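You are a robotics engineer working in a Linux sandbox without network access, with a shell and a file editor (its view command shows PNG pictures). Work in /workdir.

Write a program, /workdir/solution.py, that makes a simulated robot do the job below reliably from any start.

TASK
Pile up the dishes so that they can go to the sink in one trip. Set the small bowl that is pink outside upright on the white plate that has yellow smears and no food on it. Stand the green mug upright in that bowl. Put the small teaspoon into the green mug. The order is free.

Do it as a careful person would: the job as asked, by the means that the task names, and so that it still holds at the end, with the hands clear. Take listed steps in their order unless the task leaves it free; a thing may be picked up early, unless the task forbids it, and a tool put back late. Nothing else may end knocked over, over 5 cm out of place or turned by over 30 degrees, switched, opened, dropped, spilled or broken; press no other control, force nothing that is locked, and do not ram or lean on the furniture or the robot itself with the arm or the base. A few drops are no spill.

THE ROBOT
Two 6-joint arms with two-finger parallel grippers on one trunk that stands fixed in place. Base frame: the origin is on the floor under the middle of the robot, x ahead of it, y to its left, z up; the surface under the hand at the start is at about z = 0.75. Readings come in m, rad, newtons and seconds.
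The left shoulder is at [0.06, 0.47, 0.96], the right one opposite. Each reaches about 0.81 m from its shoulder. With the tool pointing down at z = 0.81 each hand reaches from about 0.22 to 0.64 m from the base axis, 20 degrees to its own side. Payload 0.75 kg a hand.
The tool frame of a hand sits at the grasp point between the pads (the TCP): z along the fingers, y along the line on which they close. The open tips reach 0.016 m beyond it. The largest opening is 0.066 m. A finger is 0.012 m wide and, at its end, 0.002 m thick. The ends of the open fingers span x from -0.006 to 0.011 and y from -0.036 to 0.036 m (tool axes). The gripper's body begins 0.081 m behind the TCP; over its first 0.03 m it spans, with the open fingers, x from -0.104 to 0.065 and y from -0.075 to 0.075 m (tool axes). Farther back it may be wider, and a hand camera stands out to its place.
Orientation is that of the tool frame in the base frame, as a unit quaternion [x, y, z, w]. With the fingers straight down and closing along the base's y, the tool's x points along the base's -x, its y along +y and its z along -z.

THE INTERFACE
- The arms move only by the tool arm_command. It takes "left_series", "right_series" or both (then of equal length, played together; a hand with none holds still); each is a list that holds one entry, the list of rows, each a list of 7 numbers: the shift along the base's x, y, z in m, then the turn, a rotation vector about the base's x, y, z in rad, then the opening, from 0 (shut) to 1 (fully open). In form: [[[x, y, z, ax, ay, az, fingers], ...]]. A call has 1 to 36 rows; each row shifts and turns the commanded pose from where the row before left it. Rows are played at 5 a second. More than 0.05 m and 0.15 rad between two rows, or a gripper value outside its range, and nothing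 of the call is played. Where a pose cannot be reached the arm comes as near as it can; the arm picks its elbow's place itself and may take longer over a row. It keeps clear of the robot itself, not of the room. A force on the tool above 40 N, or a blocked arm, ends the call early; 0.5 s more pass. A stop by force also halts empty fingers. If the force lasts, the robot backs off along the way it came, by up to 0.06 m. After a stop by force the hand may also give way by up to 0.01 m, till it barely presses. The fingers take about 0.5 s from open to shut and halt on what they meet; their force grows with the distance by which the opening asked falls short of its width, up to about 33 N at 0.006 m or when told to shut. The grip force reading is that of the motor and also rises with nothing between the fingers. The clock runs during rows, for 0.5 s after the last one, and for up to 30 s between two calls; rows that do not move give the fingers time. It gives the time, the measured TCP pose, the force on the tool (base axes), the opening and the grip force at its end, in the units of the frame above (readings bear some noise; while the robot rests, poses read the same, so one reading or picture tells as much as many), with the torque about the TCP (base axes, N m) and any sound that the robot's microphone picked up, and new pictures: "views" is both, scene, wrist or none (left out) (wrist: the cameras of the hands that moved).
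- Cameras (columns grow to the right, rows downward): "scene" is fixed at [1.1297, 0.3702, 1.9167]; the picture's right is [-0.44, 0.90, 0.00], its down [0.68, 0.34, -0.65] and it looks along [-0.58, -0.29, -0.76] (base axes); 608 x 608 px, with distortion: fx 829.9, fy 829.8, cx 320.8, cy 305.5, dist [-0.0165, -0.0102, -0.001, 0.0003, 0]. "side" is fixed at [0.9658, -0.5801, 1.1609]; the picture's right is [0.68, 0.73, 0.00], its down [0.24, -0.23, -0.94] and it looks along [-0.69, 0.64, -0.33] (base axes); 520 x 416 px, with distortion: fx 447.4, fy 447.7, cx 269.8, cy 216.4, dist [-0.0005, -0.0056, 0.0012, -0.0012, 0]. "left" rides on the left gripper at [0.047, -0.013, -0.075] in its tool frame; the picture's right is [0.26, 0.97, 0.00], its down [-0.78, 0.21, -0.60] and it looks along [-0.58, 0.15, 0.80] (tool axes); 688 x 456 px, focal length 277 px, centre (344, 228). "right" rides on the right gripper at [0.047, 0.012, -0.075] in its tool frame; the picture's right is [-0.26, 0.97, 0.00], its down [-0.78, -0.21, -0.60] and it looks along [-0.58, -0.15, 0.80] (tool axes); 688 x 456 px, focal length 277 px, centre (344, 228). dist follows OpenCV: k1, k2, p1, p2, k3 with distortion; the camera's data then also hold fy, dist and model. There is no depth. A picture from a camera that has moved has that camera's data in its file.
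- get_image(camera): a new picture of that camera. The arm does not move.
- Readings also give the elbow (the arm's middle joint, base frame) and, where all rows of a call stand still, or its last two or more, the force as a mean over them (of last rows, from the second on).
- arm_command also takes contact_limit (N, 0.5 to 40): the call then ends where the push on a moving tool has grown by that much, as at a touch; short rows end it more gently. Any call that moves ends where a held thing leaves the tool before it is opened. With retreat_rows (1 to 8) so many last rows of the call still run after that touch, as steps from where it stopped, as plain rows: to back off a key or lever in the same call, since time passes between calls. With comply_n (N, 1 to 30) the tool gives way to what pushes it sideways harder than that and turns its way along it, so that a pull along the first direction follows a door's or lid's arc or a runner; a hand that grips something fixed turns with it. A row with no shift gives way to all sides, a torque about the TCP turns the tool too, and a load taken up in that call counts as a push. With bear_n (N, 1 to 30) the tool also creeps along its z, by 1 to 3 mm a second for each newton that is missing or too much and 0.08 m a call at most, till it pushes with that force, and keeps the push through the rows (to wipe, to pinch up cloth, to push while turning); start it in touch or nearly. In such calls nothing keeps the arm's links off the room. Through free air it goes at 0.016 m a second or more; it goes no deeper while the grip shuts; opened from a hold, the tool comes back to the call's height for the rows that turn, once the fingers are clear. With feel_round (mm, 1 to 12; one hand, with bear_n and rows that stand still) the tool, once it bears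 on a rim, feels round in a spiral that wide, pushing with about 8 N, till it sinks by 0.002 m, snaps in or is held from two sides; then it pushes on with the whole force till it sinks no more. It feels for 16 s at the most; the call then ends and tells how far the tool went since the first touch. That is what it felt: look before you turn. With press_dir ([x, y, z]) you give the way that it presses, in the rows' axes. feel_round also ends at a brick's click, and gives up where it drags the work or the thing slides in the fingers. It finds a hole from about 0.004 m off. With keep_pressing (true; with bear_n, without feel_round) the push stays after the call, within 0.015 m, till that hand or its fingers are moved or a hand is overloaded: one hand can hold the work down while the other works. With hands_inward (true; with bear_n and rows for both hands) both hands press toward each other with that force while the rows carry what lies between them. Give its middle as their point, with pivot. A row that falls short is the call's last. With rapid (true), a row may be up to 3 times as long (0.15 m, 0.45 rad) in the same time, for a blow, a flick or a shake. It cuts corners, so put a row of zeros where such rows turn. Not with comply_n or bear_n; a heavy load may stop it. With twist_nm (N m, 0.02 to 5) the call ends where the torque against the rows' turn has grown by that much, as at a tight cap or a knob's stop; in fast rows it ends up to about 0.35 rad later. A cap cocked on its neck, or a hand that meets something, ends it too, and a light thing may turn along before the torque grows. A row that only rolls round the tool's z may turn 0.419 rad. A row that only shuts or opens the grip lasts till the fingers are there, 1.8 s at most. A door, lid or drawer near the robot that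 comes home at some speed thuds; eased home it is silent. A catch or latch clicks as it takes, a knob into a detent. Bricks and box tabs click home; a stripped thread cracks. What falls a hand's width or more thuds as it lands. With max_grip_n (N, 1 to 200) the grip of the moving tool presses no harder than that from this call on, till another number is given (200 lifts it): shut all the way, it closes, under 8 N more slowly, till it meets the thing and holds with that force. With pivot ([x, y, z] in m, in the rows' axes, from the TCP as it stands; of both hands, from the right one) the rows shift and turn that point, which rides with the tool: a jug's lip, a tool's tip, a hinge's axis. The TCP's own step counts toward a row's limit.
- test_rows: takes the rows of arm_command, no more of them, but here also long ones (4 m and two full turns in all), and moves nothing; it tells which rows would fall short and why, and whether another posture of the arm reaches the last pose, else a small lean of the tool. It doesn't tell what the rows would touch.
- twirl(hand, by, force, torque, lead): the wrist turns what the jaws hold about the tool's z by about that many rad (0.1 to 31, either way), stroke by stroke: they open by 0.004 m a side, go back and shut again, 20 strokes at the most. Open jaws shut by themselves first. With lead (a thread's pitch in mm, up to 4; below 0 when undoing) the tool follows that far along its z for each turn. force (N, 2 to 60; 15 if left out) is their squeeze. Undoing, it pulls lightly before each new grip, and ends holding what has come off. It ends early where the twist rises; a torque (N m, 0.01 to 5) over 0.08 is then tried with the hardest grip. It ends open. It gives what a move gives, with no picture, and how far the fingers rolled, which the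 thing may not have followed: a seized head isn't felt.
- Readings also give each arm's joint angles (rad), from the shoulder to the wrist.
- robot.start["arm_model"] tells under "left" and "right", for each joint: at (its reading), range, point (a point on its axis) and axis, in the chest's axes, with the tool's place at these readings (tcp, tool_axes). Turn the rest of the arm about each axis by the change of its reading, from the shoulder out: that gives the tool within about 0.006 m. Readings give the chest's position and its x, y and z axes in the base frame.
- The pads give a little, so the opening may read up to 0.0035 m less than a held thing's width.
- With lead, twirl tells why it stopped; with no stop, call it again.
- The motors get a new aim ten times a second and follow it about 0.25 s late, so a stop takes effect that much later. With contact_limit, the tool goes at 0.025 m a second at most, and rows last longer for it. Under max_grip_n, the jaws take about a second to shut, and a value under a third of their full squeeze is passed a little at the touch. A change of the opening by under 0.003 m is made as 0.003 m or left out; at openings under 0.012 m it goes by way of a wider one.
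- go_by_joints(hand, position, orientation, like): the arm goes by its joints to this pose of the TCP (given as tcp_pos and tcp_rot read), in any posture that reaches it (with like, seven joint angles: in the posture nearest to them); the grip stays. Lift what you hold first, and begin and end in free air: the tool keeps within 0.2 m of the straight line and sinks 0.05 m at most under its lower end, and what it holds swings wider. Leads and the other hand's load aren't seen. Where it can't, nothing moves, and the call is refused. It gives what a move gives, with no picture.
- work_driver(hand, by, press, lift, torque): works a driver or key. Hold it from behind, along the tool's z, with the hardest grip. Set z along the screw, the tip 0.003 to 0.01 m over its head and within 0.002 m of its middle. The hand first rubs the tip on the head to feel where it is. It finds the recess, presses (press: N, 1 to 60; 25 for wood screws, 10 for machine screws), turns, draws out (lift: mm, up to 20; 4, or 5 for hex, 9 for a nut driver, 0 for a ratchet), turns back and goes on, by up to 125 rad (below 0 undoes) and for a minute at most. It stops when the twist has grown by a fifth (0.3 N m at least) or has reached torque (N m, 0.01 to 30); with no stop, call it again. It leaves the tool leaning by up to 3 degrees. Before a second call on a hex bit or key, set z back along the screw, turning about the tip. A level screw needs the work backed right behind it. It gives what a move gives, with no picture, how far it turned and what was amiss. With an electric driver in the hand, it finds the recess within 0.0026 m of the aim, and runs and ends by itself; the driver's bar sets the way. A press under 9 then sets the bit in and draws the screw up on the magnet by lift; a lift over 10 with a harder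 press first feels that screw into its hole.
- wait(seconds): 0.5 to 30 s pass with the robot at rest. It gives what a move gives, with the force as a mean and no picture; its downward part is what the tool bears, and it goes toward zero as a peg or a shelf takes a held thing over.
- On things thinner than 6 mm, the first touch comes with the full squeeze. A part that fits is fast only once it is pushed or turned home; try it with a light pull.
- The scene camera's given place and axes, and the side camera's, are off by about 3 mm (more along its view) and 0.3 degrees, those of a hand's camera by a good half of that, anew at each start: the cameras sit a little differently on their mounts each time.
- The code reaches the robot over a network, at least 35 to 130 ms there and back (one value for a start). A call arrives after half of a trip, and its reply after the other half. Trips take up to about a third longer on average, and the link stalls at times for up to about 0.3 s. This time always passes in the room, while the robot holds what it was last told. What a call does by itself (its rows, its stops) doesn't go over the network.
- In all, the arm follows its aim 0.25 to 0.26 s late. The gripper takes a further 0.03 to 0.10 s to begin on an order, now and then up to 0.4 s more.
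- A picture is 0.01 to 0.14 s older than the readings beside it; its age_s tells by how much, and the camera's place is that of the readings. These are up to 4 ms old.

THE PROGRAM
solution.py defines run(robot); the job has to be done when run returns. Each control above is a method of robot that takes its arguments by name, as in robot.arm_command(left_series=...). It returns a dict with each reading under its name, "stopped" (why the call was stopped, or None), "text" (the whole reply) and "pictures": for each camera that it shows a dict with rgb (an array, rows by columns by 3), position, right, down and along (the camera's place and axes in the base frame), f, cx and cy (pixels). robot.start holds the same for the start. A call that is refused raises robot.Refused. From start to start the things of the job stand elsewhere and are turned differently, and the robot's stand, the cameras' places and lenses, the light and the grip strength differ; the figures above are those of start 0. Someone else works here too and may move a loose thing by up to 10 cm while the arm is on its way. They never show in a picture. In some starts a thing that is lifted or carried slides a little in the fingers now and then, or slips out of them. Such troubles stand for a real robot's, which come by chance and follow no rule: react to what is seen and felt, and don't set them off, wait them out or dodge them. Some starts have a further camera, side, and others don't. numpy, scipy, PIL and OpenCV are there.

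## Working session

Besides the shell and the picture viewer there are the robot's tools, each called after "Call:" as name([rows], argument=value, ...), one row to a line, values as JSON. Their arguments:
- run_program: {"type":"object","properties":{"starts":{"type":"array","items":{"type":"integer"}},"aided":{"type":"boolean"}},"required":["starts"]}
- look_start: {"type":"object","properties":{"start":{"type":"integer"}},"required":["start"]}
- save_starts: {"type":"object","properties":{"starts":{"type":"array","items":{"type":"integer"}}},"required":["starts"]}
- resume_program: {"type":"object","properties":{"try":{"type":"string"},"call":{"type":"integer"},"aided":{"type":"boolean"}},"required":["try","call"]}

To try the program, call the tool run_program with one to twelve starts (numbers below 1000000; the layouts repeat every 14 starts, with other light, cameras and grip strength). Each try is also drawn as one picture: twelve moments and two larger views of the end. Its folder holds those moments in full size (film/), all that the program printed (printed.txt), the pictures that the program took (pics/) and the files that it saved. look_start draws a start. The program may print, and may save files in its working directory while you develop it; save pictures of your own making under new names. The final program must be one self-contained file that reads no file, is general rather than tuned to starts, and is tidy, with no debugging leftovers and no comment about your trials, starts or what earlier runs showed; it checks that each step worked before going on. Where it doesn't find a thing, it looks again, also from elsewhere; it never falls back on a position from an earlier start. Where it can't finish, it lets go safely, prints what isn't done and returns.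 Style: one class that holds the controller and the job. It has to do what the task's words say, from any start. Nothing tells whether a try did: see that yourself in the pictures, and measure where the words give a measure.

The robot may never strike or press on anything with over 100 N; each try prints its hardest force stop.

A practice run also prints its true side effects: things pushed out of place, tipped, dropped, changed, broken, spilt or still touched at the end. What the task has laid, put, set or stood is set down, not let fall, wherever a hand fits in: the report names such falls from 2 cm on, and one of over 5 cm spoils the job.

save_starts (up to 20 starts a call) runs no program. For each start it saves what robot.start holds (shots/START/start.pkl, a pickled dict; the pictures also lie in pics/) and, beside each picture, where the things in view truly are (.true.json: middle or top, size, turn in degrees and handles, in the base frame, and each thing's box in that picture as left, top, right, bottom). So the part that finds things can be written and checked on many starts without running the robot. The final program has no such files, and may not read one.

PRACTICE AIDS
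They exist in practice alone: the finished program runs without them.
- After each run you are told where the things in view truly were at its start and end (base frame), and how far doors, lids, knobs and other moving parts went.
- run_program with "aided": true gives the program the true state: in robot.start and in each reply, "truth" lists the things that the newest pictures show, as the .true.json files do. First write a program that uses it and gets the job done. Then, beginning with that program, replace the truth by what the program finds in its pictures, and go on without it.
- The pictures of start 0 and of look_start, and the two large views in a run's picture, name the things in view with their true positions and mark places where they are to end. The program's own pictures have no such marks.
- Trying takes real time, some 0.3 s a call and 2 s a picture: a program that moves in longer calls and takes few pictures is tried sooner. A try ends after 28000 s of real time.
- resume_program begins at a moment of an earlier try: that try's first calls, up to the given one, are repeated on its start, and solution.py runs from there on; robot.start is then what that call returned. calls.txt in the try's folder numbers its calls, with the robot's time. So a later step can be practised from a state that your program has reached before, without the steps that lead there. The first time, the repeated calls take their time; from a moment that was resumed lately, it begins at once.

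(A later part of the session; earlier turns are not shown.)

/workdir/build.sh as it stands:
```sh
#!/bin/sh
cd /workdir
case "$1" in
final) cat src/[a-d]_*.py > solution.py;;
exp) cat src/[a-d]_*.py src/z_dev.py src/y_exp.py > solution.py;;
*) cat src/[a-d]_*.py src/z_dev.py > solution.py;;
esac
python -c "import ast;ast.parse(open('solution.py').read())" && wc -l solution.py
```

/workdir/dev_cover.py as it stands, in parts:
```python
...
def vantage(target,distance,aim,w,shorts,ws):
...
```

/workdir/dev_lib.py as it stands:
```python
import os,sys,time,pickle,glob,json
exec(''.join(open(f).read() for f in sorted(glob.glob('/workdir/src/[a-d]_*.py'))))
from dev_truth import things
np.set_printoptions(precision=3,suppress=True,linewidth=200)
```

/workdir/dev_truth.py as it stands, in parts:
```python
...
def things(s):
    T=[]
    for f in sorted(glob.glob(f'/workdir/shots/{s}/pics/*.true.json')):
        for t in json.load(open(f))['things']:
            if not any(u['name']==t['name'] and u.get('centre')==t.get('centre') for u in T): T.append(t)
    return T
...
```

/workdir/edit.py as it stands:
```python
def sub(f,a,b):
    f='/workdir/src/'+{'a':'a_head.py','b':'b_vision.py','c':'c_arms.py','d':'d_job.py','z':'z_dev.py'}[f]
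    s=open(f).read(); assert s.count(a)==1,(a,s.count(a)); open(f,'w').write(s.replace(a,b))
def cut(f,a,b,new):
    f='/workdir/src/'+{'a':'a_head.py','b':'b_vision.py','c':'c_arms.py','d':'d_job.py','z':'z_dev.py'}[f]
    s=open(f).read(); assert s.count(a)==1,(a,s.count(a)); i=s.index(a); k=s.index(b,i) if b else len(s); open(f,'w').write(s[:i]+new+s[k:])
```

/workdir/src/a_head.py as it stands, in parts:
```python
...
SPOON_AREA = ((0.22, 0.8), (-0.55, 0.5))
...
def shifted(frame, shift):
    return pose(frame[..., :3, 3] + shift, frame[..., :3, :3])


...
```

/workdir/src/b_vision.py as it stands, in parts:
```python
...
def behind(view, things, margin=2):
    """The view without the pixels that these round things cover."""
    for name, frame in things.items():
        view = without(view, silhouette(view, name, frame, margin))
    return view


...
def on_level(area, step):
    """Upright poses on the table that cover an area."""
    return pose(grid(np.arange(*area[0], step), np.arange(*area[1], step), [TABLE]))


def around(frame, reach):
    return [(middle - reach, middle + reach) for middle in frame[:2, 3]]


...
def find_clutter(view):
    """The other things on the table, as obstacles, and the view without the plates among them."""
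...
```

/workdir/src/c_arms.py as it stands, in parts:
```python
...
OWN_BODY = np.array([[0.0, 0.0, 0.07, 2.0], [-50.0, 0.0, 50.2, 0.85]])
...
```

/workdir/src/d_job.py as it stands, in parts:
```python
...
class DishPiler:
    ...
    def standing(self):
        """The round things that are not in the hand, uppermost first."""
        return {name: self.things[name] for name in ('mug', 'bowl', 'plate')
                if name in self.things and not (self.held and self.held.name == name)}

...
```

```bash
cd /workdir && cat > /tmp/e.py <<'E'
from edit import sub
sub('d', '''        self.backdrop, self.clutter, self.jugs = None, OWN_BODY, None
''', '''        self.backdrop, self.bare_table, self.clutter, self.jugs = None, None, OWN_BODY, None
''')
sub('d', '''        clutter, free = find_clutter(behind(view, self.standing(), 4))
''', '''        clutter, self.bare_table = find_clutter(behind(view, self.standing(), 4))
''')
sub('d', '''        if not self.note_spoon(free, SPOON_AREA) and known is not None and not self.spoon_put:
            self.note_spoon(free, around(known, 0.07), 0.2)
''', '''        if not self.note_spoon(self.bare_table, SPOON_AREA) and known is not None and not self.spoon_put:
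            self.note_spoon(self.bare_table, around(known, 0.07), 0.2)
''')
sub('d', '''        """Look for a thing from above, with the hands' cameras."""
        for target in on_level(((0.33, 0.6), (-0.3, 0.31)), 0.2):
            seen, area = self.vantage(target[:3, 3], 0.32), around(target, 0.22)
''', '''        """Look for a thing from above with the hands' cameras, from other places the second time.
        Faint likenesses of the spoon in the scene picture come first; the hand checks them as it draws near."""
        if name == 'spoon' and len(self.false_spoons) < 2 and self.note_spoon(self.bare_table, SPOON_AREA, 0.28):
            return
        offset = self.vain_searches * np.array([0.07, 0.1, 0.0])
        for target in shifted(on_level(((0.33, 0.6), (-0.3, 0.31)), 0.2), offset):
            seen, area = self.vantage(target[:3, 3], 0.32), around(target, 0.32)
''')
sub('z', "('robot', 'plan', 'backdrop')", "('robot', 'plan', 'backdrop', 'bare_table')")
E
PYTHONPATH=/workdir python /tmp/e.py && cat > src/y_exp.py <<'E'

class _Exp(_Dev):
    def note_spoon(self, view, area, least=0.5):
        if _MODE == 'grid' and not view.on_hand and self.spoon_found is None: return False
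        out = super().note_spoon(view, area, least)
        print(self.robot.n, 'note', least, view.on_hand, out and self.things['spoon'][:2, 3])
        return out


_Job = _Exp
_MODE = 'grid'
E
./build.sh exp; grep -v '^\s*$' runs/075_start283/printed.txt | sed -n 12,32p | cut -c1-180;  grep -v '^\s*$' runs/075_start311/printed.txt | sed -n 12,80p | cut -c1-180
```

```text
2028 solution.py
UNDONE ['mug', 'spoon']
PLAN mug left 7.07 direct elbow 1.43 tilt 45 45 
41 64s look l S:bmp W: e[-2, 5, -6] r[2.6, -1.3, -4.6] g0.0421 m (0.517 0.167 0.750 t0)[-6 4 1 T0]
44 66s look l S:bmp W: e[-2, 4, -5] r[2.7, -1.3, -4.4] g0.0421 m (0.517 0.168 0.750 t0)[-6 4 0 T0]
48 70s look l S:bmp W: e[-1, 3, -3] r[3.4, -0.8, -4.4] g0.0421 m (0.517 0.168 0.750 t0)[-6 4 0 T0]
53 76s look l S:bmp W: e[-2, 3, -2] r[3.5, -1.2, -4.4] g0.0074 m* (0.518 0.165 0.776 t4)[-5 5 -1 T4]
55 SLIDE mug [-9.  8. 10.] g0.0051 T14 z0.904
58 91s look l S:bmp W: e[-4, 2, 0] r[3.7, -1.6, -4.6] g0.0051 m* (0.363 -0.157 0.860 t5)[-12 14 2 T14]
61 93s look l S:bmp W: e[-2, 2, -1] r[2.1, -2.0, -4.8] g0.0051 m* (0.370 -0.156 0.858 t7)[-1 7 3 T9]
64 97s look l S:bmp W: e[-1, 2, -1] r[2.0, -2.2, -4.9] g0.0051 m* (0.363 -0.147 0.858 t0)[-3 8 5 T3]
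65 STOPPED stopped in row 8 (left hand): the force on the tool passed its limit a
66 STOPPED stopped in row 4 (left hand): the force on the tool passed its limit a
67 STOPPED stopped in row 6 (left hand): the force on the tool passed its limit a
68 STOPPED stopped in row 5 (left hand): the force on the tool passed its limit a
73 109s look l S:bmp W: e[-3, -1, -3] r[2.1, -1.7, -4.7] g0.0051 m* (0.356 -0.150 0.796 t0)[-5 6 2 T3]
80 land [11.7 10.   7.   3.2  2.6  1.5  0.3]
84 129s SURVEY m (0.363 -0.160 0.776 t7)[-8 2 0 T6] b (0.366 -0.142 0.755 t0)[-5 3 0 T0] p (0.362 -0.132 0.750 t0)[-4 4 -0 T0] s (0.631 -0.202 0.750 t0)[-5 5 0 T0]
UNDONE ['spoon']
PLAN spoon right 5.92 relay elbow 0.89 tilt 27 27 along -33 skew 0
86 136s sight z0.847 s (0.630 -0.214 0.749 t1)[-6 -7 -1 T0]
88 138s sight z0.791 s (0.633 -0.213 0.741 t0)[-3 -6 -9 T0]
28 35s look l S:mp W: e[10, -4, -5] r[0.0, -1.8, -4.3] g0.0034 b* (0.371 -0.141 0.780 t0)[8 -2 22 T6]
34 SLIDE bowl [ 1. -5. -8.] g0.0039 T15 z0.793
36 SLIDE bowl [ 1. -4. -8.] g0.0053 T26 z0.796
36 land [12.7 11.5 11.1  6.1  1.4 -4.6]
40 54s SURVEY m (0.525 0.159 0.750 t0)[2 -4 0 T0] b (0.370 -0.138 0.755 t0)[6 -3 0 T0] p (0.372 -0.137 0.750 t0)[7 -4 -0 T0] s (0.641 -0.209 0.750 t0)[5 -2 0 T0]
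UNDONE ['mug', 'spoon']
PLAN mug left 4.90 relay elbow 1.15 tilt 0 0 
43 60s look l S:bmp W: e[9, -8, -9] r[1.1, -0.1, -4.2] g0.0423 m (0.525 0.159 0.750 t0)[3 -4 1 T0]
47 63s look l S:bmp W: e[9, -8, -8] r[1.3, -0.1, -4.2] g0.0423 m (0.525 0.159 0.750 t0)[2 -4 0 T0]
51 66s look l S:bmp W: e[9, -7, -7] r[1.1, -0.1, -4.2] g0.0423 m (0.525 0.159 0.750 t0)[3 -4 0 T0]
56 72s look l S:bmp W: e[9, -7, -7] r[1.1, -0.1, -4.2] g0.0036 m* (0.526 0.155 0.777 t6)[6 -10 -1 T1]
60 78s look l S:bmp W: e[10, -5, -8] r[1.5, 0.6, -4.1] g0.0036 m* (0.315 0.057 0.771 t5)[5 -6 -1 T6]
63 79s look l S:bmp W: e[11, -5, -8] r[1.9, 0.1, -4.1] g0.0036 m* (0.317 0.052 0.771 t2)[4 -5 -1 T1]
66 81s look l S:bmp W: e[11, -5, -8] r[2.2, -0.2, -4.0] g0.0036 m* (0.320 0.050 0.772 t0)[3 -5 -1 T1]
71 land [10.7  6.8  1.9 -0.2]
75 95s SURVEY m (0.321 0.049 0.750 t0)[5 -5 0 T0] b (0.371 -0.139 0.755 t0)[7 -4 0 T0] p (0.372 -0.136 0.750 t0)[7 -3 -0 T0] s (0.641 -0.209 0.750 t0)[5 -2 0 T0]
UNDONE ['mug', 'spoon']
PLAN mug right 1.23 direct elbow 1.07 tilt 0 0 
78 101s look r S:bmp W: e[-9, 6, 1] r[-2.3, -0.5, -1.4] g0.0420 m (0.355 0.030 0.750 t0)[-11 0 1 T0]
PLAN mug right 1.16 direct elbow 1.13 tilt 0 0 
81 103s look r S:bmp W: e[-8, 5, 1] r[-1.7, -0.8, -0.9] g0.0420 m (0.383 0.017 0.750 t0)[5 -5 0 T0]
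PLAN mug right 1.25 direct elbow 1.07 tilt 0 0 
84 105s look r S:bmp W: e[-2, 5, 1] r[-1.3, -1.3, -3.4] g0.0420 m (0.376 0.020 0.750 t0)[-2 -2 0 T0]
87 107s look r S:bmp W: e[0, 4, 1] r[-1.0, -1.2, -3.9] g0.0420 m (0.376 0.021 0.750 t0)[-2 -1 0 T0]
93 113s look r S:bmp W: e[1, 3, 3] r[-0.6, -0.9, -4.2] g0.0420 m (0.377 0.021 0.750 t0)[-1 -1 0 T0]
98 118s look r S:bmp W: e[2, 2, 2] r[-0.5, -0.7, -4.4] g0.0053 m* (0.376 0.021 0.775 t2)[1 -1 -3 T1]
102 124s look r S:bmp W: e[4, 3, 3] r[-0.5, -1.0, -4.6] g0.0053 m* (0.382 -0.132 0.861 t1)[1 -0 1 T2]
106 128s look r S:bmp W: e[5, 3, 4] r[-0.6, -0.7, -4.7] g0.0053 m* (0.379 -0.131 0.793 t1)[3 -0 2 T3]
112 land [11.2  7.6  4.1  2.7  1.6  1.5]
116 143s SURVEY m (0.382 -0.131 0.773 t2)[6 1 -0 T2] b (0.374 -0.138 0.755 t0)[7 -3 0 T0] p (0.372 -0.137 0.750 t0)[7 -4 -0 T0] s (0.641 -0.209 0.750 t0)[5 -2 0 T0]
UNDONE ['spoon']
PLAN spoon right 5.86 relay elbow 1.12 tilt 27 27 along -5 skew 0
118 150s sight z0.850 s (0.641 -0.213 0.751 t1)[5 -6 1 T0]
120 152s sight z0.791 s (0.649 -0.210 0.739 t8)[12 -3 -11 T0]
122 154s sight z0.783 s (0.634 -0.210 0.750 t2)[-3 -2 -0 T0]
125 157s sight z0.793 s (0.637 -0.209 0.750 t4)[2 -2 -0 T0]
PLAN spoon right 0.98 direct elbow 1.09 tilt 14 54 along -33 skew 0
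128 164s look r S:bmp W: e[6, -1, 7] r[0.2, 3.3, -5.4] g0.0661 s (0.637 -0.209 0.750 t4)[2 -2 -0 T0]
130 170s sight z0.860 s (0.643 -0.211 0.748 t0)[7 -4 -2 T0]
PLAN spoon right 5.75 relay elbow 1.12 tilt 27 27 along -5 skew 0
132 172s sight z0.838 s (0.643 -0.212 0.748 t2)[7 -5 -2 T0]
134 174s sight z0.796 s (0.641 -0.209 0.750 t2)[5 -2 0 T0]
142 land [18.8 15.2 14.9  9.1  5.5  5.5  5.7  5.6]
143 182s sight z0.767 s (0.640 -0.206 0.747 t3)[4 1 -3 T0]
148 187s look r S:bmp W: e[5, 3, -2] r[-0.6, -0.7, -4.7] g0.0053 s* (0.640 -0.205 0.772 t3)[5 2 -3 T2]
149 SLIDE spoon [-4.  9. -1.] g0.0053 T0 z0.793
152 194s look r S:bmp W: e[5, 3, -2] r[-0.6, -0.7, -4.7] g0.0053 s* (0.470 0.051 0.776 t0)[7 -2 -6 T1]
155 196s look r S:bmp W: e[5, 3, -2] r[-0.6, -0.7, -4.7] g0.0053 s* (0.470 0.051 0.774 t0)[6 -2 -6 T1]
158 land [ 9.7  3.1 -2.4]
162 212s SURVEY m (0.382 -0.133 0.773 t1)[7 -2 -0 T2] b (0.375 -0.138 0.755 t0)[8 -3 -0 T0] p (0.372 -0.137 0.750 t0)[7 -4 -0 T0] s (0.469 0.040 0.750 t0)[5 -7 0 T0]
UNDONE ['spoon']
PLAN spoon left 1.18 direct elbow 1.08 tilt 27 81 along -33 skew 0
165 219s look l S:bmp W: e[8, -8, -5] r[-0.7, -4.5, -4.5] g0.0658 s (0.469 0.040 0.750 t0)[5 -7 0 T0]
168 230s sight z0.850 s (0.472 0.049 0.744 t2)[9 2 -6 T0]
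170 232s sight z0.787 s (0.471 0.040 0.737 t7)[8 -7 -13 T0]
172 234s sight z0.776 s (0.473 0.042 0.740 t2)[9 -4 -10 T0]
181 land [17.3 15.  14.4 10.3  5.7  5.5  5.9  5.9]
182 244s sight z0.766 s (0.475 0.044 0.749 t2)[11 -3 -1 T0]
186 247s look l S:bmp W: e[9, -8, -3] r[1.1, -0.1, -4.2] g0.0073 s* (0.475 0.045 0.767 t2)[12 -3 -2 T2]
187 STOPPED stopped in row 11 (left hand): the held thing left the tool; the comma
187 SLIDE spoon [46. -1. 30.] g0.0000 T5 z0.757
Trouble: the left arm was stopped: stopped in row 11 (left hand): the held thing left the tool; the commanded pose is now the measured one
192 260s SURVEY m (0.380 -0.131 0.773 t2)[6 -1 -0 T2] b (0.374 -0.137 0.755 t0)[7 -2 0 T0] p (0.372 -0.137 0.750 t0)[7 -4 -0 T0] s (0.490 0.042 0.750 t0)[12 -10 0 T5]
UNDONE ['spoon']
PLAN spoon left 2.05 direct elbow 1.05 tilt 27 81 along -33 skew 15
195 268s look l S:bmp W: e[8, -8, -6] r[-0.7, -4.7, -4.8] g0.0661 s (0.490 0.042 0.750 t0)[12 -10 0 T5]
198 278s sight z0.850 s (0.484 0.049 0.744 t1)[6 -3 -6 T5]
200 281s sight z0.788 s (0.486 0.047 0.741 t3)[8 -5 -9 T5]
206 land [16.4 12.5  9.3  6.5  6.5  6.6]
```

Call:
resume_program(try="075_start299", call=87, aided=true)

```text
start 299: the program ran to its end; ended at 249 s after 64 calls; force stops 0; side effects: none; picture: runs/076_start299/film.png
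truly, at the start (base frame, m): small bowl middle [0.389, 0.251, 0.781], turned 11.0 degrees; curry plate middle [0.382, -0.108, 0.764], turned -100.0 degrees; mug middle [0.454, 0.084, 0.797], turned -3.0 degrees; teaspoon middle [0.619, -0.108, 0.757], turned 7.0 degrees; toothpick holder middle [0.279, -0.311, 0.764], turned -46.0 degrees; tumbler middle [0.53, 0.345, 0.796], turned -90.0 degrees; holder cap middle [0.254, -0.334, 0.764], turned -49.0 degrees
truly, at the end (base frame, m): small bowl middle [0.382, -0.112, 0.786], turned 1.0 degrees; curry plate middle [0.382, -0.108, 0.764], turned -100.0 degrees; mug middle [0.391, -0.114, 0.821], turned -16.0 degrees; teaspoon middle [0.361, -0.097, 0.842], turned -47.0 degrees; jug lid middle [0.482, -0.552, 0.97], turned 28.0 degrees; water jug middle [0.46, -0.564, 0.859], turned 28.0 degrees; holder cap middle [0.254, -0.334, 0.764], turned -49.0 degrees; toothpick holder middle [0.279, -0.311, 0.764], turned -46.0 degrees; yoghurt plate middle [0.296, -0.655, 0.764], turned -15.0 degrees; jug lid middle [0.551, -0.72, 0.997], turned 2.0 degrees; tumbler middle [0.53, 0.345, 0.796], turned -90.0 degrees; water jug middle [0.529, -0.721, 0.869], turned 2.0 degrees
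                                                                                                                                                                                                                                                                                                                                                                                                                                                                                                                                                                                                                                                                                                                                                                                                                                                                                                                                                                                                                                                                                                                                                                                                                                                                                                                                                                                                                                                                                                                                                                                                                                                                                                                                                                                                                                                                                                                                                                                                                                                                                                                                                                                                                                                                                                                                                                                                                                                                                                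                           
TILTS {'b': 0, 'p': 0, 'm': 2, 's': 64}
END calls 64 clock 248.8 cpu 17
```

```bash
cd /workdir && grep -v '^\s*$' runs/076_start299/printed.txt | cut -c1-170; ./build.sh
```

```text
3 138s SURVEY m (0.370 -0.127 0.773 t0)[-3 -18 -1 T2] b (0.379 -0.127 0.755 t0)[-3 -15 0 T0] p (0.379 -0.120 0.750 t0)[-3 -12 0 T0]
6 148s look r S:bmp W: e[2, -18, 5] r[-1.2, -2.1, -0.7] g0.0660 
9 150s look r S:bmp W: e[1, -20, 6] r[-0.2, -2.6, -0.7] g0.0660 
12 157s look r S:bmp W: e[-4, -20, -2] r[-2.1, -1.8, -0.6] g0.0660 
UNDONE ['spoon']
15 160s look r S:bmp W: e[-4, -19, -4] r[-2.5, -1.4, 1.4] g0.0660 
15 note 0.5 True False
18 167s look r S:bmp W: e[3, -19, 6] r[-0.8, -2.4, -0.2] g0.0660 
18 note 0.5 True [ 0.611 -0.121]
PLAN spoon right 2.56 direct elbow 0.83 tilt 18 54 along -33 skew 0
22 177s look r S:bmp W: e[-9, -19, -6] r[-1.8, -0.8, 0.5] g0.0660 s (0.611 -0.121 0.750 t0)[-8 -13 0 T0]
24 183s sight z0.855 s (0.621 -0.125 0.758 t2)[2 -17 8 T0]
26 186s sight z0.799 s (0.622 -0.128 0.755 t3)[3 -20 5 T0]
36 land [16.3 15.7 14.  12.5  9.   5.   4.9  4.7  5. ]
37 197s sight z0.767 s (0.624 -0.130 0.746 t5)[4 -22 -4 T0]
41 201s look r S:bmp W: e[1, -20, -3] r[-0.2, -2.6, -0.7] g0.0071 s* (0.621 -0.130 0.761 t4)[2 -20 -5 T1]
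42 SLIDE spoon [ 5. -3.  9.] g0.0068 T74 z1.002
45 211s look r S:bmp W: e[-8, -20, -6] r[-2.1, -1.1, 0.3] g0.0068 s* (0.360 -0.116 0.997 t72)[-6 -18 -1 T75]
49 215s look r S:bmp W: e[-8, -20, -6] r[-1.8, -1.1, 0.2] g0.0068 s* (0.360 -0.117 0.955 t72)[-6 -18 -1 T76]
53 220s look r S:bmp W: e[-9, -19, -6] r[-1.4, -0.9, 0.4] g0.0068 s* (0.360 -0.115 0.866 t72)[-4 -15 -2 T76]
56 land [ 4.8  1.8 -2.4]
60 note 0.5 False False
60 233s SURVEY m (0.370 -0.122 0.773 t2)[-3 -15 -0 T2] b (0.379 -0.127 0.755 t0)[-3 -15 0 T0] p (0.379 -0.120 0.750 t0)[-3 -12 -0 T0]
63 242s look r S:bmp W: e[3, -19, 5] r[-0.4, -2.3, -1.3] g0.0660 
UNDONE []
TILTS {'b': 0, 'p': 0, 'm': 2, 's': 64}
END calls 64 clock 248.8 cpu 17
2017 solution.py
```

Call:
resume_program(try="075_start299", call=87, aided=true)

```text
start 299: the program ran to its end; ended at 227 s after 53 calls; force stops 0; side effects: none; picture: runs/077_start299/film.png
truly, at the start (base frame, m): small bowl middle [0.389, 0.251, 0.781], turned 11.0 degrees; curry plate middle [0.382, -0.108, 0.764], turned -100.0 degrees; mug middle [0.454, 0.084, 0.797], turned -3.0 degrees; teaspoon middle [0.619, -0.108, 0.757], turned 7.0 degrees; toothpick holder middle [0.279, -0.311, 0.764], turned -46.0 degrees; tumbler middle [0.53, 0.345, 0.796], turned -90.0 degrees; holder cap middle [0.254, -0.334, 0.764], turned -49.0 degrees
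truly, at the end (base frame, m): small bowl middle [0.382, -0.112, 0.786], turned 1.0 degrees; curry plate middle [0.382, -0.108, 0.764], turned -100.0 degrees; mug middle [0.391, -0.114, 0.821], turned -16.0 degrees; teaspoon middle [0.363, -0.098, 0.842], turned -24.0 degrees; jug lid middle [0.482, -0.552, 0.97], turned 28.0 degrees; water jug middle [0.46, -0.564, 0.859], turned 28.0 degrees; holder cap middle [0.254, -0.334, 0.764], turned -49.0 degrees; toothpick holder middle [0.279, -0.311, 0.764], turned -46.0 degrees; yoghurt plate middle [0.296, -0.655, 0.764], turned -15.0 degrees; jug lid middle [0.551, -0.72, 0.997], turned 2.0 degrees; tumbler middle [0.53, 0.345, 0.796], turned -90.0 degrees; water jug middle [0.529, -0.721, 0.869], turned 2.0 degrees
                                                                                                                                                                                                                                                                                                                                                                                                                                                                                                                                                                                                                                                                                                                                                                                                                                                                                                                                                                                                                                                                                                                                                                                                                                                                                                                                                                                                                                                                                                                                                                                                                                                                                    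                                                                                                                                                                                                                                                                                                                                                                                                                                                                                                                                                                                                                                                                                                                                                                                                                                       
TILTS {'b': 0, 'p': 0, 'm': 2, 's': 99}
END calls 53 clock 226.9 cpu 14
```

```bash
cd /workdir && grep -v '^\s*$' runs/077_start299/printed.txt | cut -c1-170
```

```text
3 138s SURVEY m (0.370 -0.126 0.773 t1)[-3 -18 -1 T2] b (0.379 -0.127 0.755 t0)[-3 -15 0 T0] p (0.379 -0.120 0.750 t0)[-3 -12 -0 T0]
6 148s look r S:bmp W: e[2, -17, 5] r[-1.3, -2.2, -0.7] g0.0660 
9 150s look r S:bmp W: e[1, -20, 6] r[-0.3, -2.6, -0.7] g0.0660 
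12 157s look r S:bmp W: e[-3, -19, -2] r[-2.2, -1.6, -0.5] g0.0660 
UNDONE ['spoon']
PLAN spoon right 2.08 direct elbow 0.91 tilt 27 45 along -33 skew -15
15 160s look r S:bmp W: e[-6, -21, -5] r[-1.9, -1.1, -1.4] g0.0660 s (0.616 -0.107 0.750 t0)[-3 1 0 T0]
17 166s sight z0.851 s (0.622 -0.126 0.755 t4)[3 -18 5 T0]
19 169s sight z0.795 s (0.619 -0.129 0.755 t1)[-0 -21 5 T0]
27 land [14.5 11.8 12.1  7.9  3.1  2.9  2.9  3. ]
28 178s sight z0.767 s (0.618 -0.129 0.749 t4)[-2 -21 -1 T0]
32 181s look r S:bmp W: e[1, -20, -1] r[-0.3, -2.6, -0.7] g0.0014 s* (0.615 -0.136 0.766 t1)[-3 -24 -5 T90]
34 SLIDE spoon [ 1. -5.  8.] g0.0014 T98 z0.996
36 191s look r S:bmp W: e[-6, -21, -5] r[-1.9, -1.1, -1.4] g0.0014 s* (0.363 -0.116 0.998 t71)[-8 -19 4 T98]
40 195s look r S:bmp W: e[-6, -20, -5] r[-1.7, -1.1, -1.4] g0.0014 s* (0.360 -0.115 0.957 t72)[-7 -17 5 T99]
43 199s look r S:bmp W: e[-6, -20, -5] r[-1.2, -0.9, -1.4] g0.0014 s* (0.360 -0.116 0.868 t73)[-7 -17 2 T98]
45 land [ 2.9 -0.5]
49 211s SURVEY m (0.370 -0.122 0.773 t2)[-3 -15 -0 T2] b (0.380 -0.126 0.755 t0)[-2 -14 0 T0] p (0.379 -0.120 0.750 t0)[-3 -12 -0 T0]
52 220s look r S:bmp W: e[2, -20, 6] r[-0.1, -2.4, -0.8] g0.0660 
UNDONE []
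TILTS {'b': 0, 'p': 0, 'm': 2, 's': 99}
END calls 53 clock 226.9 cpu 14
```

```bash
cd /workdir && grep -v '^\s*$' runs/075_start311/printed.txt | sed -n 1,14p | cut -c1-180; cat dev_view.py | head -40; python dev_view.py 075_start311 19 23 26 2>&1 | tail
```

```text
5 7s SURVEY m (0.525 0.159 0.750 t0)[2 -4 1 T0] b (0.284 0.172 0.750 t0)[7 -7 0 T0] p (0.373 -0.139 0.750 t0)[7 -3 -0 T0] s (0.640 -0.209 0.750 t0)[4 -2 0 T0]
UNDONE ['bowl', 'mug', 'spoon']
PLAN bowl left 0.50 direct elbow 2.13 tilt 22 22 
8 13s look l S:bmp W: e[9, -9, -5] r[-0.6, -1.1, -4.6] g0.0501 b (0.283 0.173 0.750 t0)[6 -6 -0 T0]
11 15s look l S:bmp W: e[9, -9, -5] r[-0.6, -1.0, -4.6] g0.0501 b (0.284 0.172 0.750 t0)[7 -7 -0 T0]
15 19s look l S:bmp W: e[8, -9, -5] r[-0.9, -1.0, -4.7] g0.0501 b (0.284 0.172 0.750 t0)[7 -7 0 T0]
19 23s look l S:bmp W: e[8, -9, -6] r[-0.7, -1.5, -4.5] g0.0036 b* (0.278 0.175 0.768 t1)[9 -4 13 T1]
20 SLIDE bowl [-8.  5. -2.] g0.0036 T2 z0.832
22 31s look l S:bmp W: e[10, -4, -5] r[0.0, -1.7, -4.3] g0.0036 b* (0.380 -0.132 0.816 t2)[6 -1 15 T2]
25 33s look l S:bmp W: e[10, -4, -6] r[0.0, -1.8, -4.3] g0.0036 b* (0.374 -0.141 0.818 t1)[7 -0 13 T2]
26 SLIDE bowl [1. 5. 9.] g0.0034 T6 z0.789
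28 35s look l S:mp W: e[10, -4, -5] r[0.0, -1.8, -4.3] g0.0034 b* (0.371 -0.141 0.780 t0)[8 -2 22 T6]
34 SLIDE bowl [ 1. -5. -8.] g0.0039 T15 z0.793
36 SLIDE bowl [ 1. -4. -8.] g0.0053 T26 z0.796
from dev_lib import *
from PIL import Image
import copy
class Run:
    def __init__(s,tag):
        s.dir=glob.glob(f'/workdir/runs/{tag}*')[0]; s.log,s.snaps=pickle.load(open(s.dir+'/log.pkl','rb'))
        s.files={}; 
        nums={c:sorted(glob.glob(f'{s.dir}/pics/*_{c}.png')) for c in ('scene','left','right','side')}
        for n,name,kw,rep in s.log:
            for c in rep['pictures']: s.files[n,c]=nums[c].pop(0)
        s.looks=[x for x in s.snaps if x[0] in('look','survey')]
    def pic(s,n,c):
        rep=[e for e in s.log if e[0]==n][0][3]
        return dict(rep['pictures'][c],rgb=np.array(Image.open(s.files[n,c]).convert('RGB')))
    def pics(s,snap):
        kind,hand,n=snap[:3]
        if n==0: return {c:s.pic(0,c) for c in ('scene','left','right')}
        out={}
        for (k,c) in sorted(s.files):
            if k>n and k<=n+2 and c not in out: out[c]=s.pic(k,c)
        return out
    def find(s,n): return min(s.looks,key=lambda x:abs(x[2]+(2 if x[0]=='look' else 1)-n))
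    def job(s,state):
        j=DishPiler.__new__(DishPiler); vars(j).update(copy.deepcopy(state)); j.park=lambda h:None; return j
def draw(v,rgb,things,camera=None,scale=1):
    camera=v.camera if camera is None else camera
    im=cv2.resize(np.ascontiguousarray(rgb[:,:,::-1]),None,fx=scale,fy=scale,interpolation=cv2.INTER_CUBIC)
    for n,f in things.items():
        if n=='spoon': P=spoon_points(SPOON[:,0],(-1,1))
        else:
            P=outline(v,n,f,camera,40)[0]
            if n=='mug': P=np.r_[P,np.insert(HANDLE,1,0.0,axis=1)]
        for u in project(v,placed(f,P),camera):
            if abs(u).max()<3000: cv2.circle(im,tuple(int(round(a)) for a in (u+0.5)*scale-0.5),1,(255,255,0),-1)
    return im
def panel(R,snap,state=None,gain=1.0):
    kind,hand,n,before,after,truth=snap; st=state or after; P=R.pics(snap); j=R.job(st)
    v=make_view(P['scene']); im=draw(v,P['scene']['rgb'],j.things,scale=1.5)
    c=project(v,(j.tool(hand)[:3,3] if hand else j.things.get('plate',pose((0.4,0,0.8)))[:3,3]+(0.08,0,0.03))[None])[0]*1.5
    a=cv2.getRectSubPix(im,(342,342),(float(c[0]),float(c[1])))
```

```bash
cd /workdir && python dev_view.py 075_start311 15 19 22 28 2>&1 | tail -3
```

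```text
(no output)
```

View /workdir/viz/a.png

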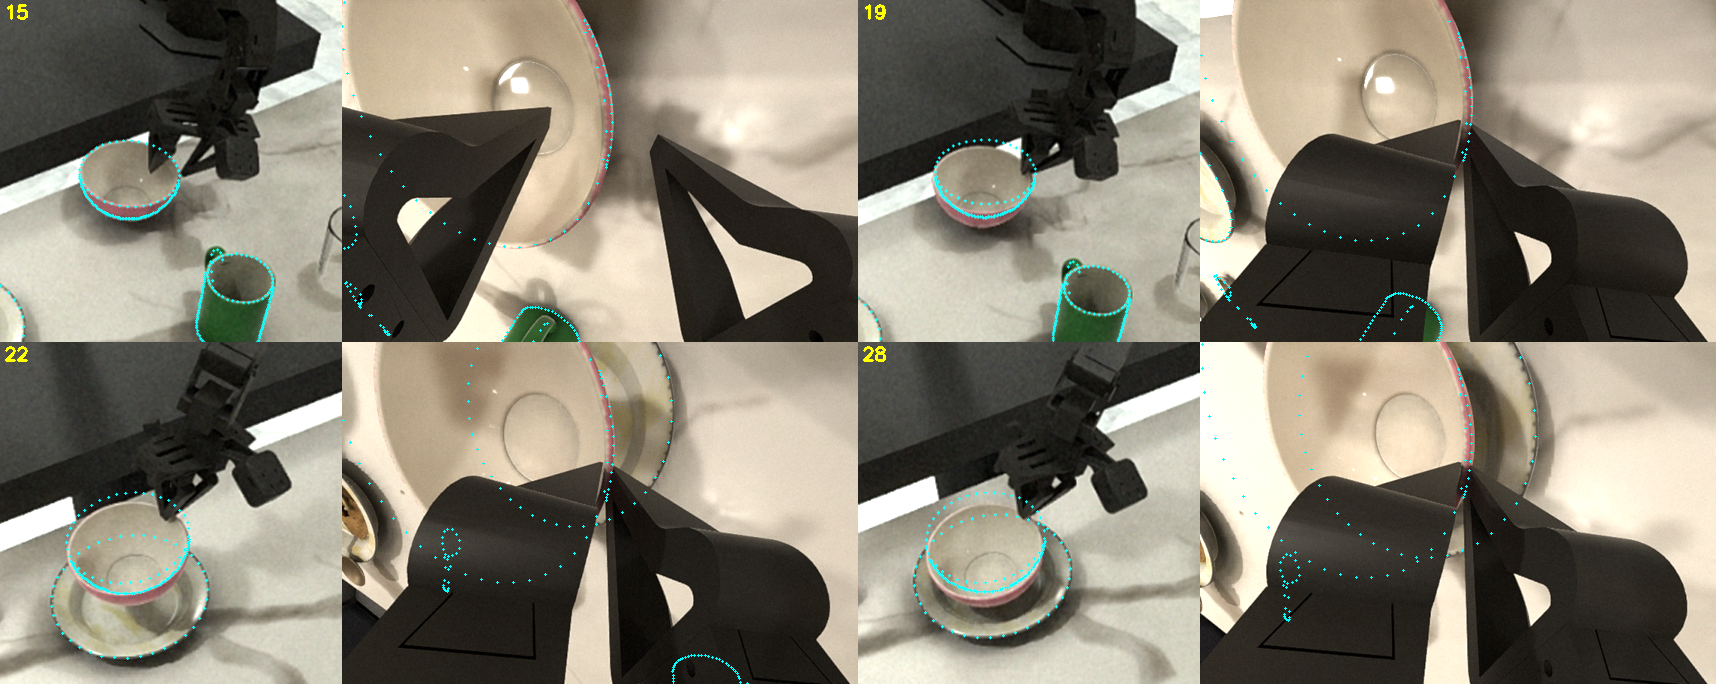

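```bash
cd /workdir && sed -n '/^def evidence/,/^def outline/p;/^def shows/,/^def on_level/p' src/b_vision.py; cat dev_lib.py | head -20; sed -n 40,70p dev_view.py
```

```text
def evidence(view, name, frames, slack, camera=None, count=32):
    """How well a view bears out a round thing at these poses: about 0.5 and more
    where it is, 0 where it is out of sight, below 0 where it is not."""
    shape = ROUND[name]
    camera = view.camera if camera is None else camera
    frames = frames @ end_for_end(name, frames, camera)
    open_to = view.open_to[shape.colour]
    eye = np.einsum('...ji,...j->...i', frames[..., :3, :3], camera[..., :3, 3] - frames[..., :3, 3])
    sees_inside = np.clip(unit(eye - shape.rim * UP)[..., 2] / 0.25, 0, 1)
    votes, in_sight, _ = rim_votes(view, name, frames, slack, camera, count)
    score = sees_inside * (in_sight * (votes - 0.3)).mean(-1)
    if shape.wall is None:
        return score

    painted = view.painted[shape.colour]
    index = pixel_index(view, project(view, placed(frames, rim_points(name, 12) * (0.8, 0.8, 1)), camera))
    score = score - sees_inside * painted[index].mean(-1)
    points, normals = wall_points(name, count // 2)
    facing = np.maximum((unit(eye[..., None, :] - points) * normals).sum(-1) - 0.2, 0)
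    index = pixel_index(view, project(view, placed(frames, points), camera))
    agreed = (facing * open_to[index] * (2 * painted[index] - 1)).sum(-1)
    return score + 0.6 * agreed / (facing.sum(-1) + 0.01 * len(points))


def outline(view, name, frame, camera, count=96):
def shows(view, name, frame, slack=3):
    """Whether a view bears out a round thing at this pose, as far as it is in sight."""
    facing = frame @ end_for_end(name, frame, view.camera)
    votes, in_sight, pixels = rim_votes(view, name, facing, slack, view.camera, 120)
    lengths = in_sight * np.linalg.norm(np.roll(pixels, 1, 0) - pixels, axis=1).clip(0, 30)
    return (lengths @ votes > max(120, 0.5 * lengths.sum())
            or evidence(view, name, frame, slack, count=80) > max(0.08, 0.35 * in_sight.mean()))


def on_level(area, step):
import os,sys,time,pickle,glob,json
exec(''.join(open(f).read() for f in sorted(glob.glob('/workdir/src/[a-d]_*.py'))))
from dev_truth import things
np.set_printoptions(precision=3,suppress=True,linewidth=200)
    a=cv2.getRectSubPix(im,(342,342),(float(c[0]),float(c[1])))
    if hand:
        w=make_view(P[hand]); cam=j.tool(hand)@np.linalg.inv(forward(hand,j.joints[hand]))@w.camera
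        b=draw(w,P[hand]['rgb'],j.things,cam,0.75)
    else: b=cv2.resize(P['scene']['rgb'][133:,:,::-1],(516,342))
    out=np.hstack([a,b]); out=np.clip(out*gain,0,255).astype(np.uint8); cv2.putText(out,str(n+(2 if hand else 1)),(4,18),0,0.6,(0,255,255),2); return out
def sheet(ims,cols,path='viz/a.png'):
    while len(ims)%cols: ims.append(np.zeros_like(ims[0]))
    cv2.imwrite(path,np.vstack([np.hstack(ims[i:i+cols]) for i in range(0,len(ims),cols)]))
if __name__=='__main__':
    R=Run(sys.argv[1]); sheet([panel(R,R.find(int(n)),gain=1.25) for n in sys.argv[2:]],2)
```

```bash
cd /workdir && cat build.sh && ls && ls bak && wc -l src/*.py
```

```text
#!/bin/sh
cd /workdir
case "$1" in
final) cat src/[a-d]_*.py > solution.py;;
exp) cat src/[a-d]_*.py src/z_dev.py src/y_exp.py > solution.py;;
*) cat src/[a-d]_*.py src/z_dev.py > solution.py;;
esac
python -c "import ast;ast.parse(open('solution.py').read())" && wc -l solution.py
bak
build.sh
chk.sh
dev_b1.py
dev_c1.py
dev_cover.py
dev_e1.py
dev_end.py
dev_eq.py
dev_f1.py
dev_f2.py
dev_f3.py
dev_f4.py
dev_find.py
dev_g1.py
dev_g2.py
dev_g3.py
dev_g4.py
dev_g5.py
dev_g6.py
dev_g7.py
dev_h1.py
dev_h2.py
dev_h3.py
dev_h4.py
dev_h5.py
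dev_h6.py
dev_j1.py
dev_j2.py
dev_j3.py
dev_j4.py
dev_j5.py
dev_j6.py
dev_j7.py
dev_j8.py
dev_k1.py
dev_k2.py
dev_k3.py
dev_k4.py
dev_k5.py
dev_k6.py
dev_k7.py
dev_k8.py
dev_kin.py
dev_lean.py
dev_lean10.py
dev_lean11.py
dev_lean12.py
dev_lean13.py
dev_lean14.py
dev_lean15.py
dev_lean2.py
dev_lean3.py
dev_lean4.py
dev_lean5.py
dev_lean6.py
dev_lean7.py
dev_lean8.py
dev_lean9.py
dev_lib.py
dev_log.py
dev_m1.py
dev_m10.py
dev_m2.py
dev_m3.py
dev_m4.py
dev_m5.py
dev_m6.py
dev_m7.py
dev_m8.py
dev_m9.py
dev_n1.py
dev_n2.py
dev_n3.py
dev_p1.py
dev_p2.py
dev_p3.py
dev_p4.py
dev_p5.py
dev_p6.py
dev_p7.py
dev_plan.py
dev_plan2.py
dev_plan3.py
dev_plan4.py
dev_plan5.py
dev_plan6.py
dev_q1.py
dev_r1.py
dev_r2.py
dev_s1.py
dev_s2.py
dev_s3.py
dev_s4.py
dev_s5.py
dev_s6.py
dev_s7.py
dev_s8.py
dev_s9.py
dev_scores.py
dev_sheet.py
dev_show.py
dev_sw.py
dev_sw2.py
dev_sw3.py
dev_sw4.py
dev_sw5.py
dev_sw6.py
dev_t1.py
dev_t2.py
dev_truth.py
dev_u1.py
dev_u2.py
dev_u3.py
dev_v1.py
dev_v2.py
dev_v3.py
dev_v4.py
dev_v5.py
dev_v6.py
dev_v7.py
dev_view.py
dev_vis.py
dev_w.py
dev_w1.py
dev_w2.py
dev_w3.py
dev_x1.py
dev_x2.py
dev_y1.py
dev_y2.py
dev_y3.py
dev_y4.py
dev_z1.py
dev_z2.py
dev_z3.py
edit.py
mkexp.py
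pics
runs
shots
show.sh
slips.sh
solution.py
src
start0
viz
final_063.py
final_067.py
solution_048.py
src_030
src_039
src_044
src_047
src_048
src_052
src_061
src_063
src_065
src_067
   153 src/a_head.py
   592 src/b_vision.py
   244 src/c_arms.py
   910 src/d_job.py
    11 src/y_exp.py
   118 src/z_dev.py
  2028 total
```

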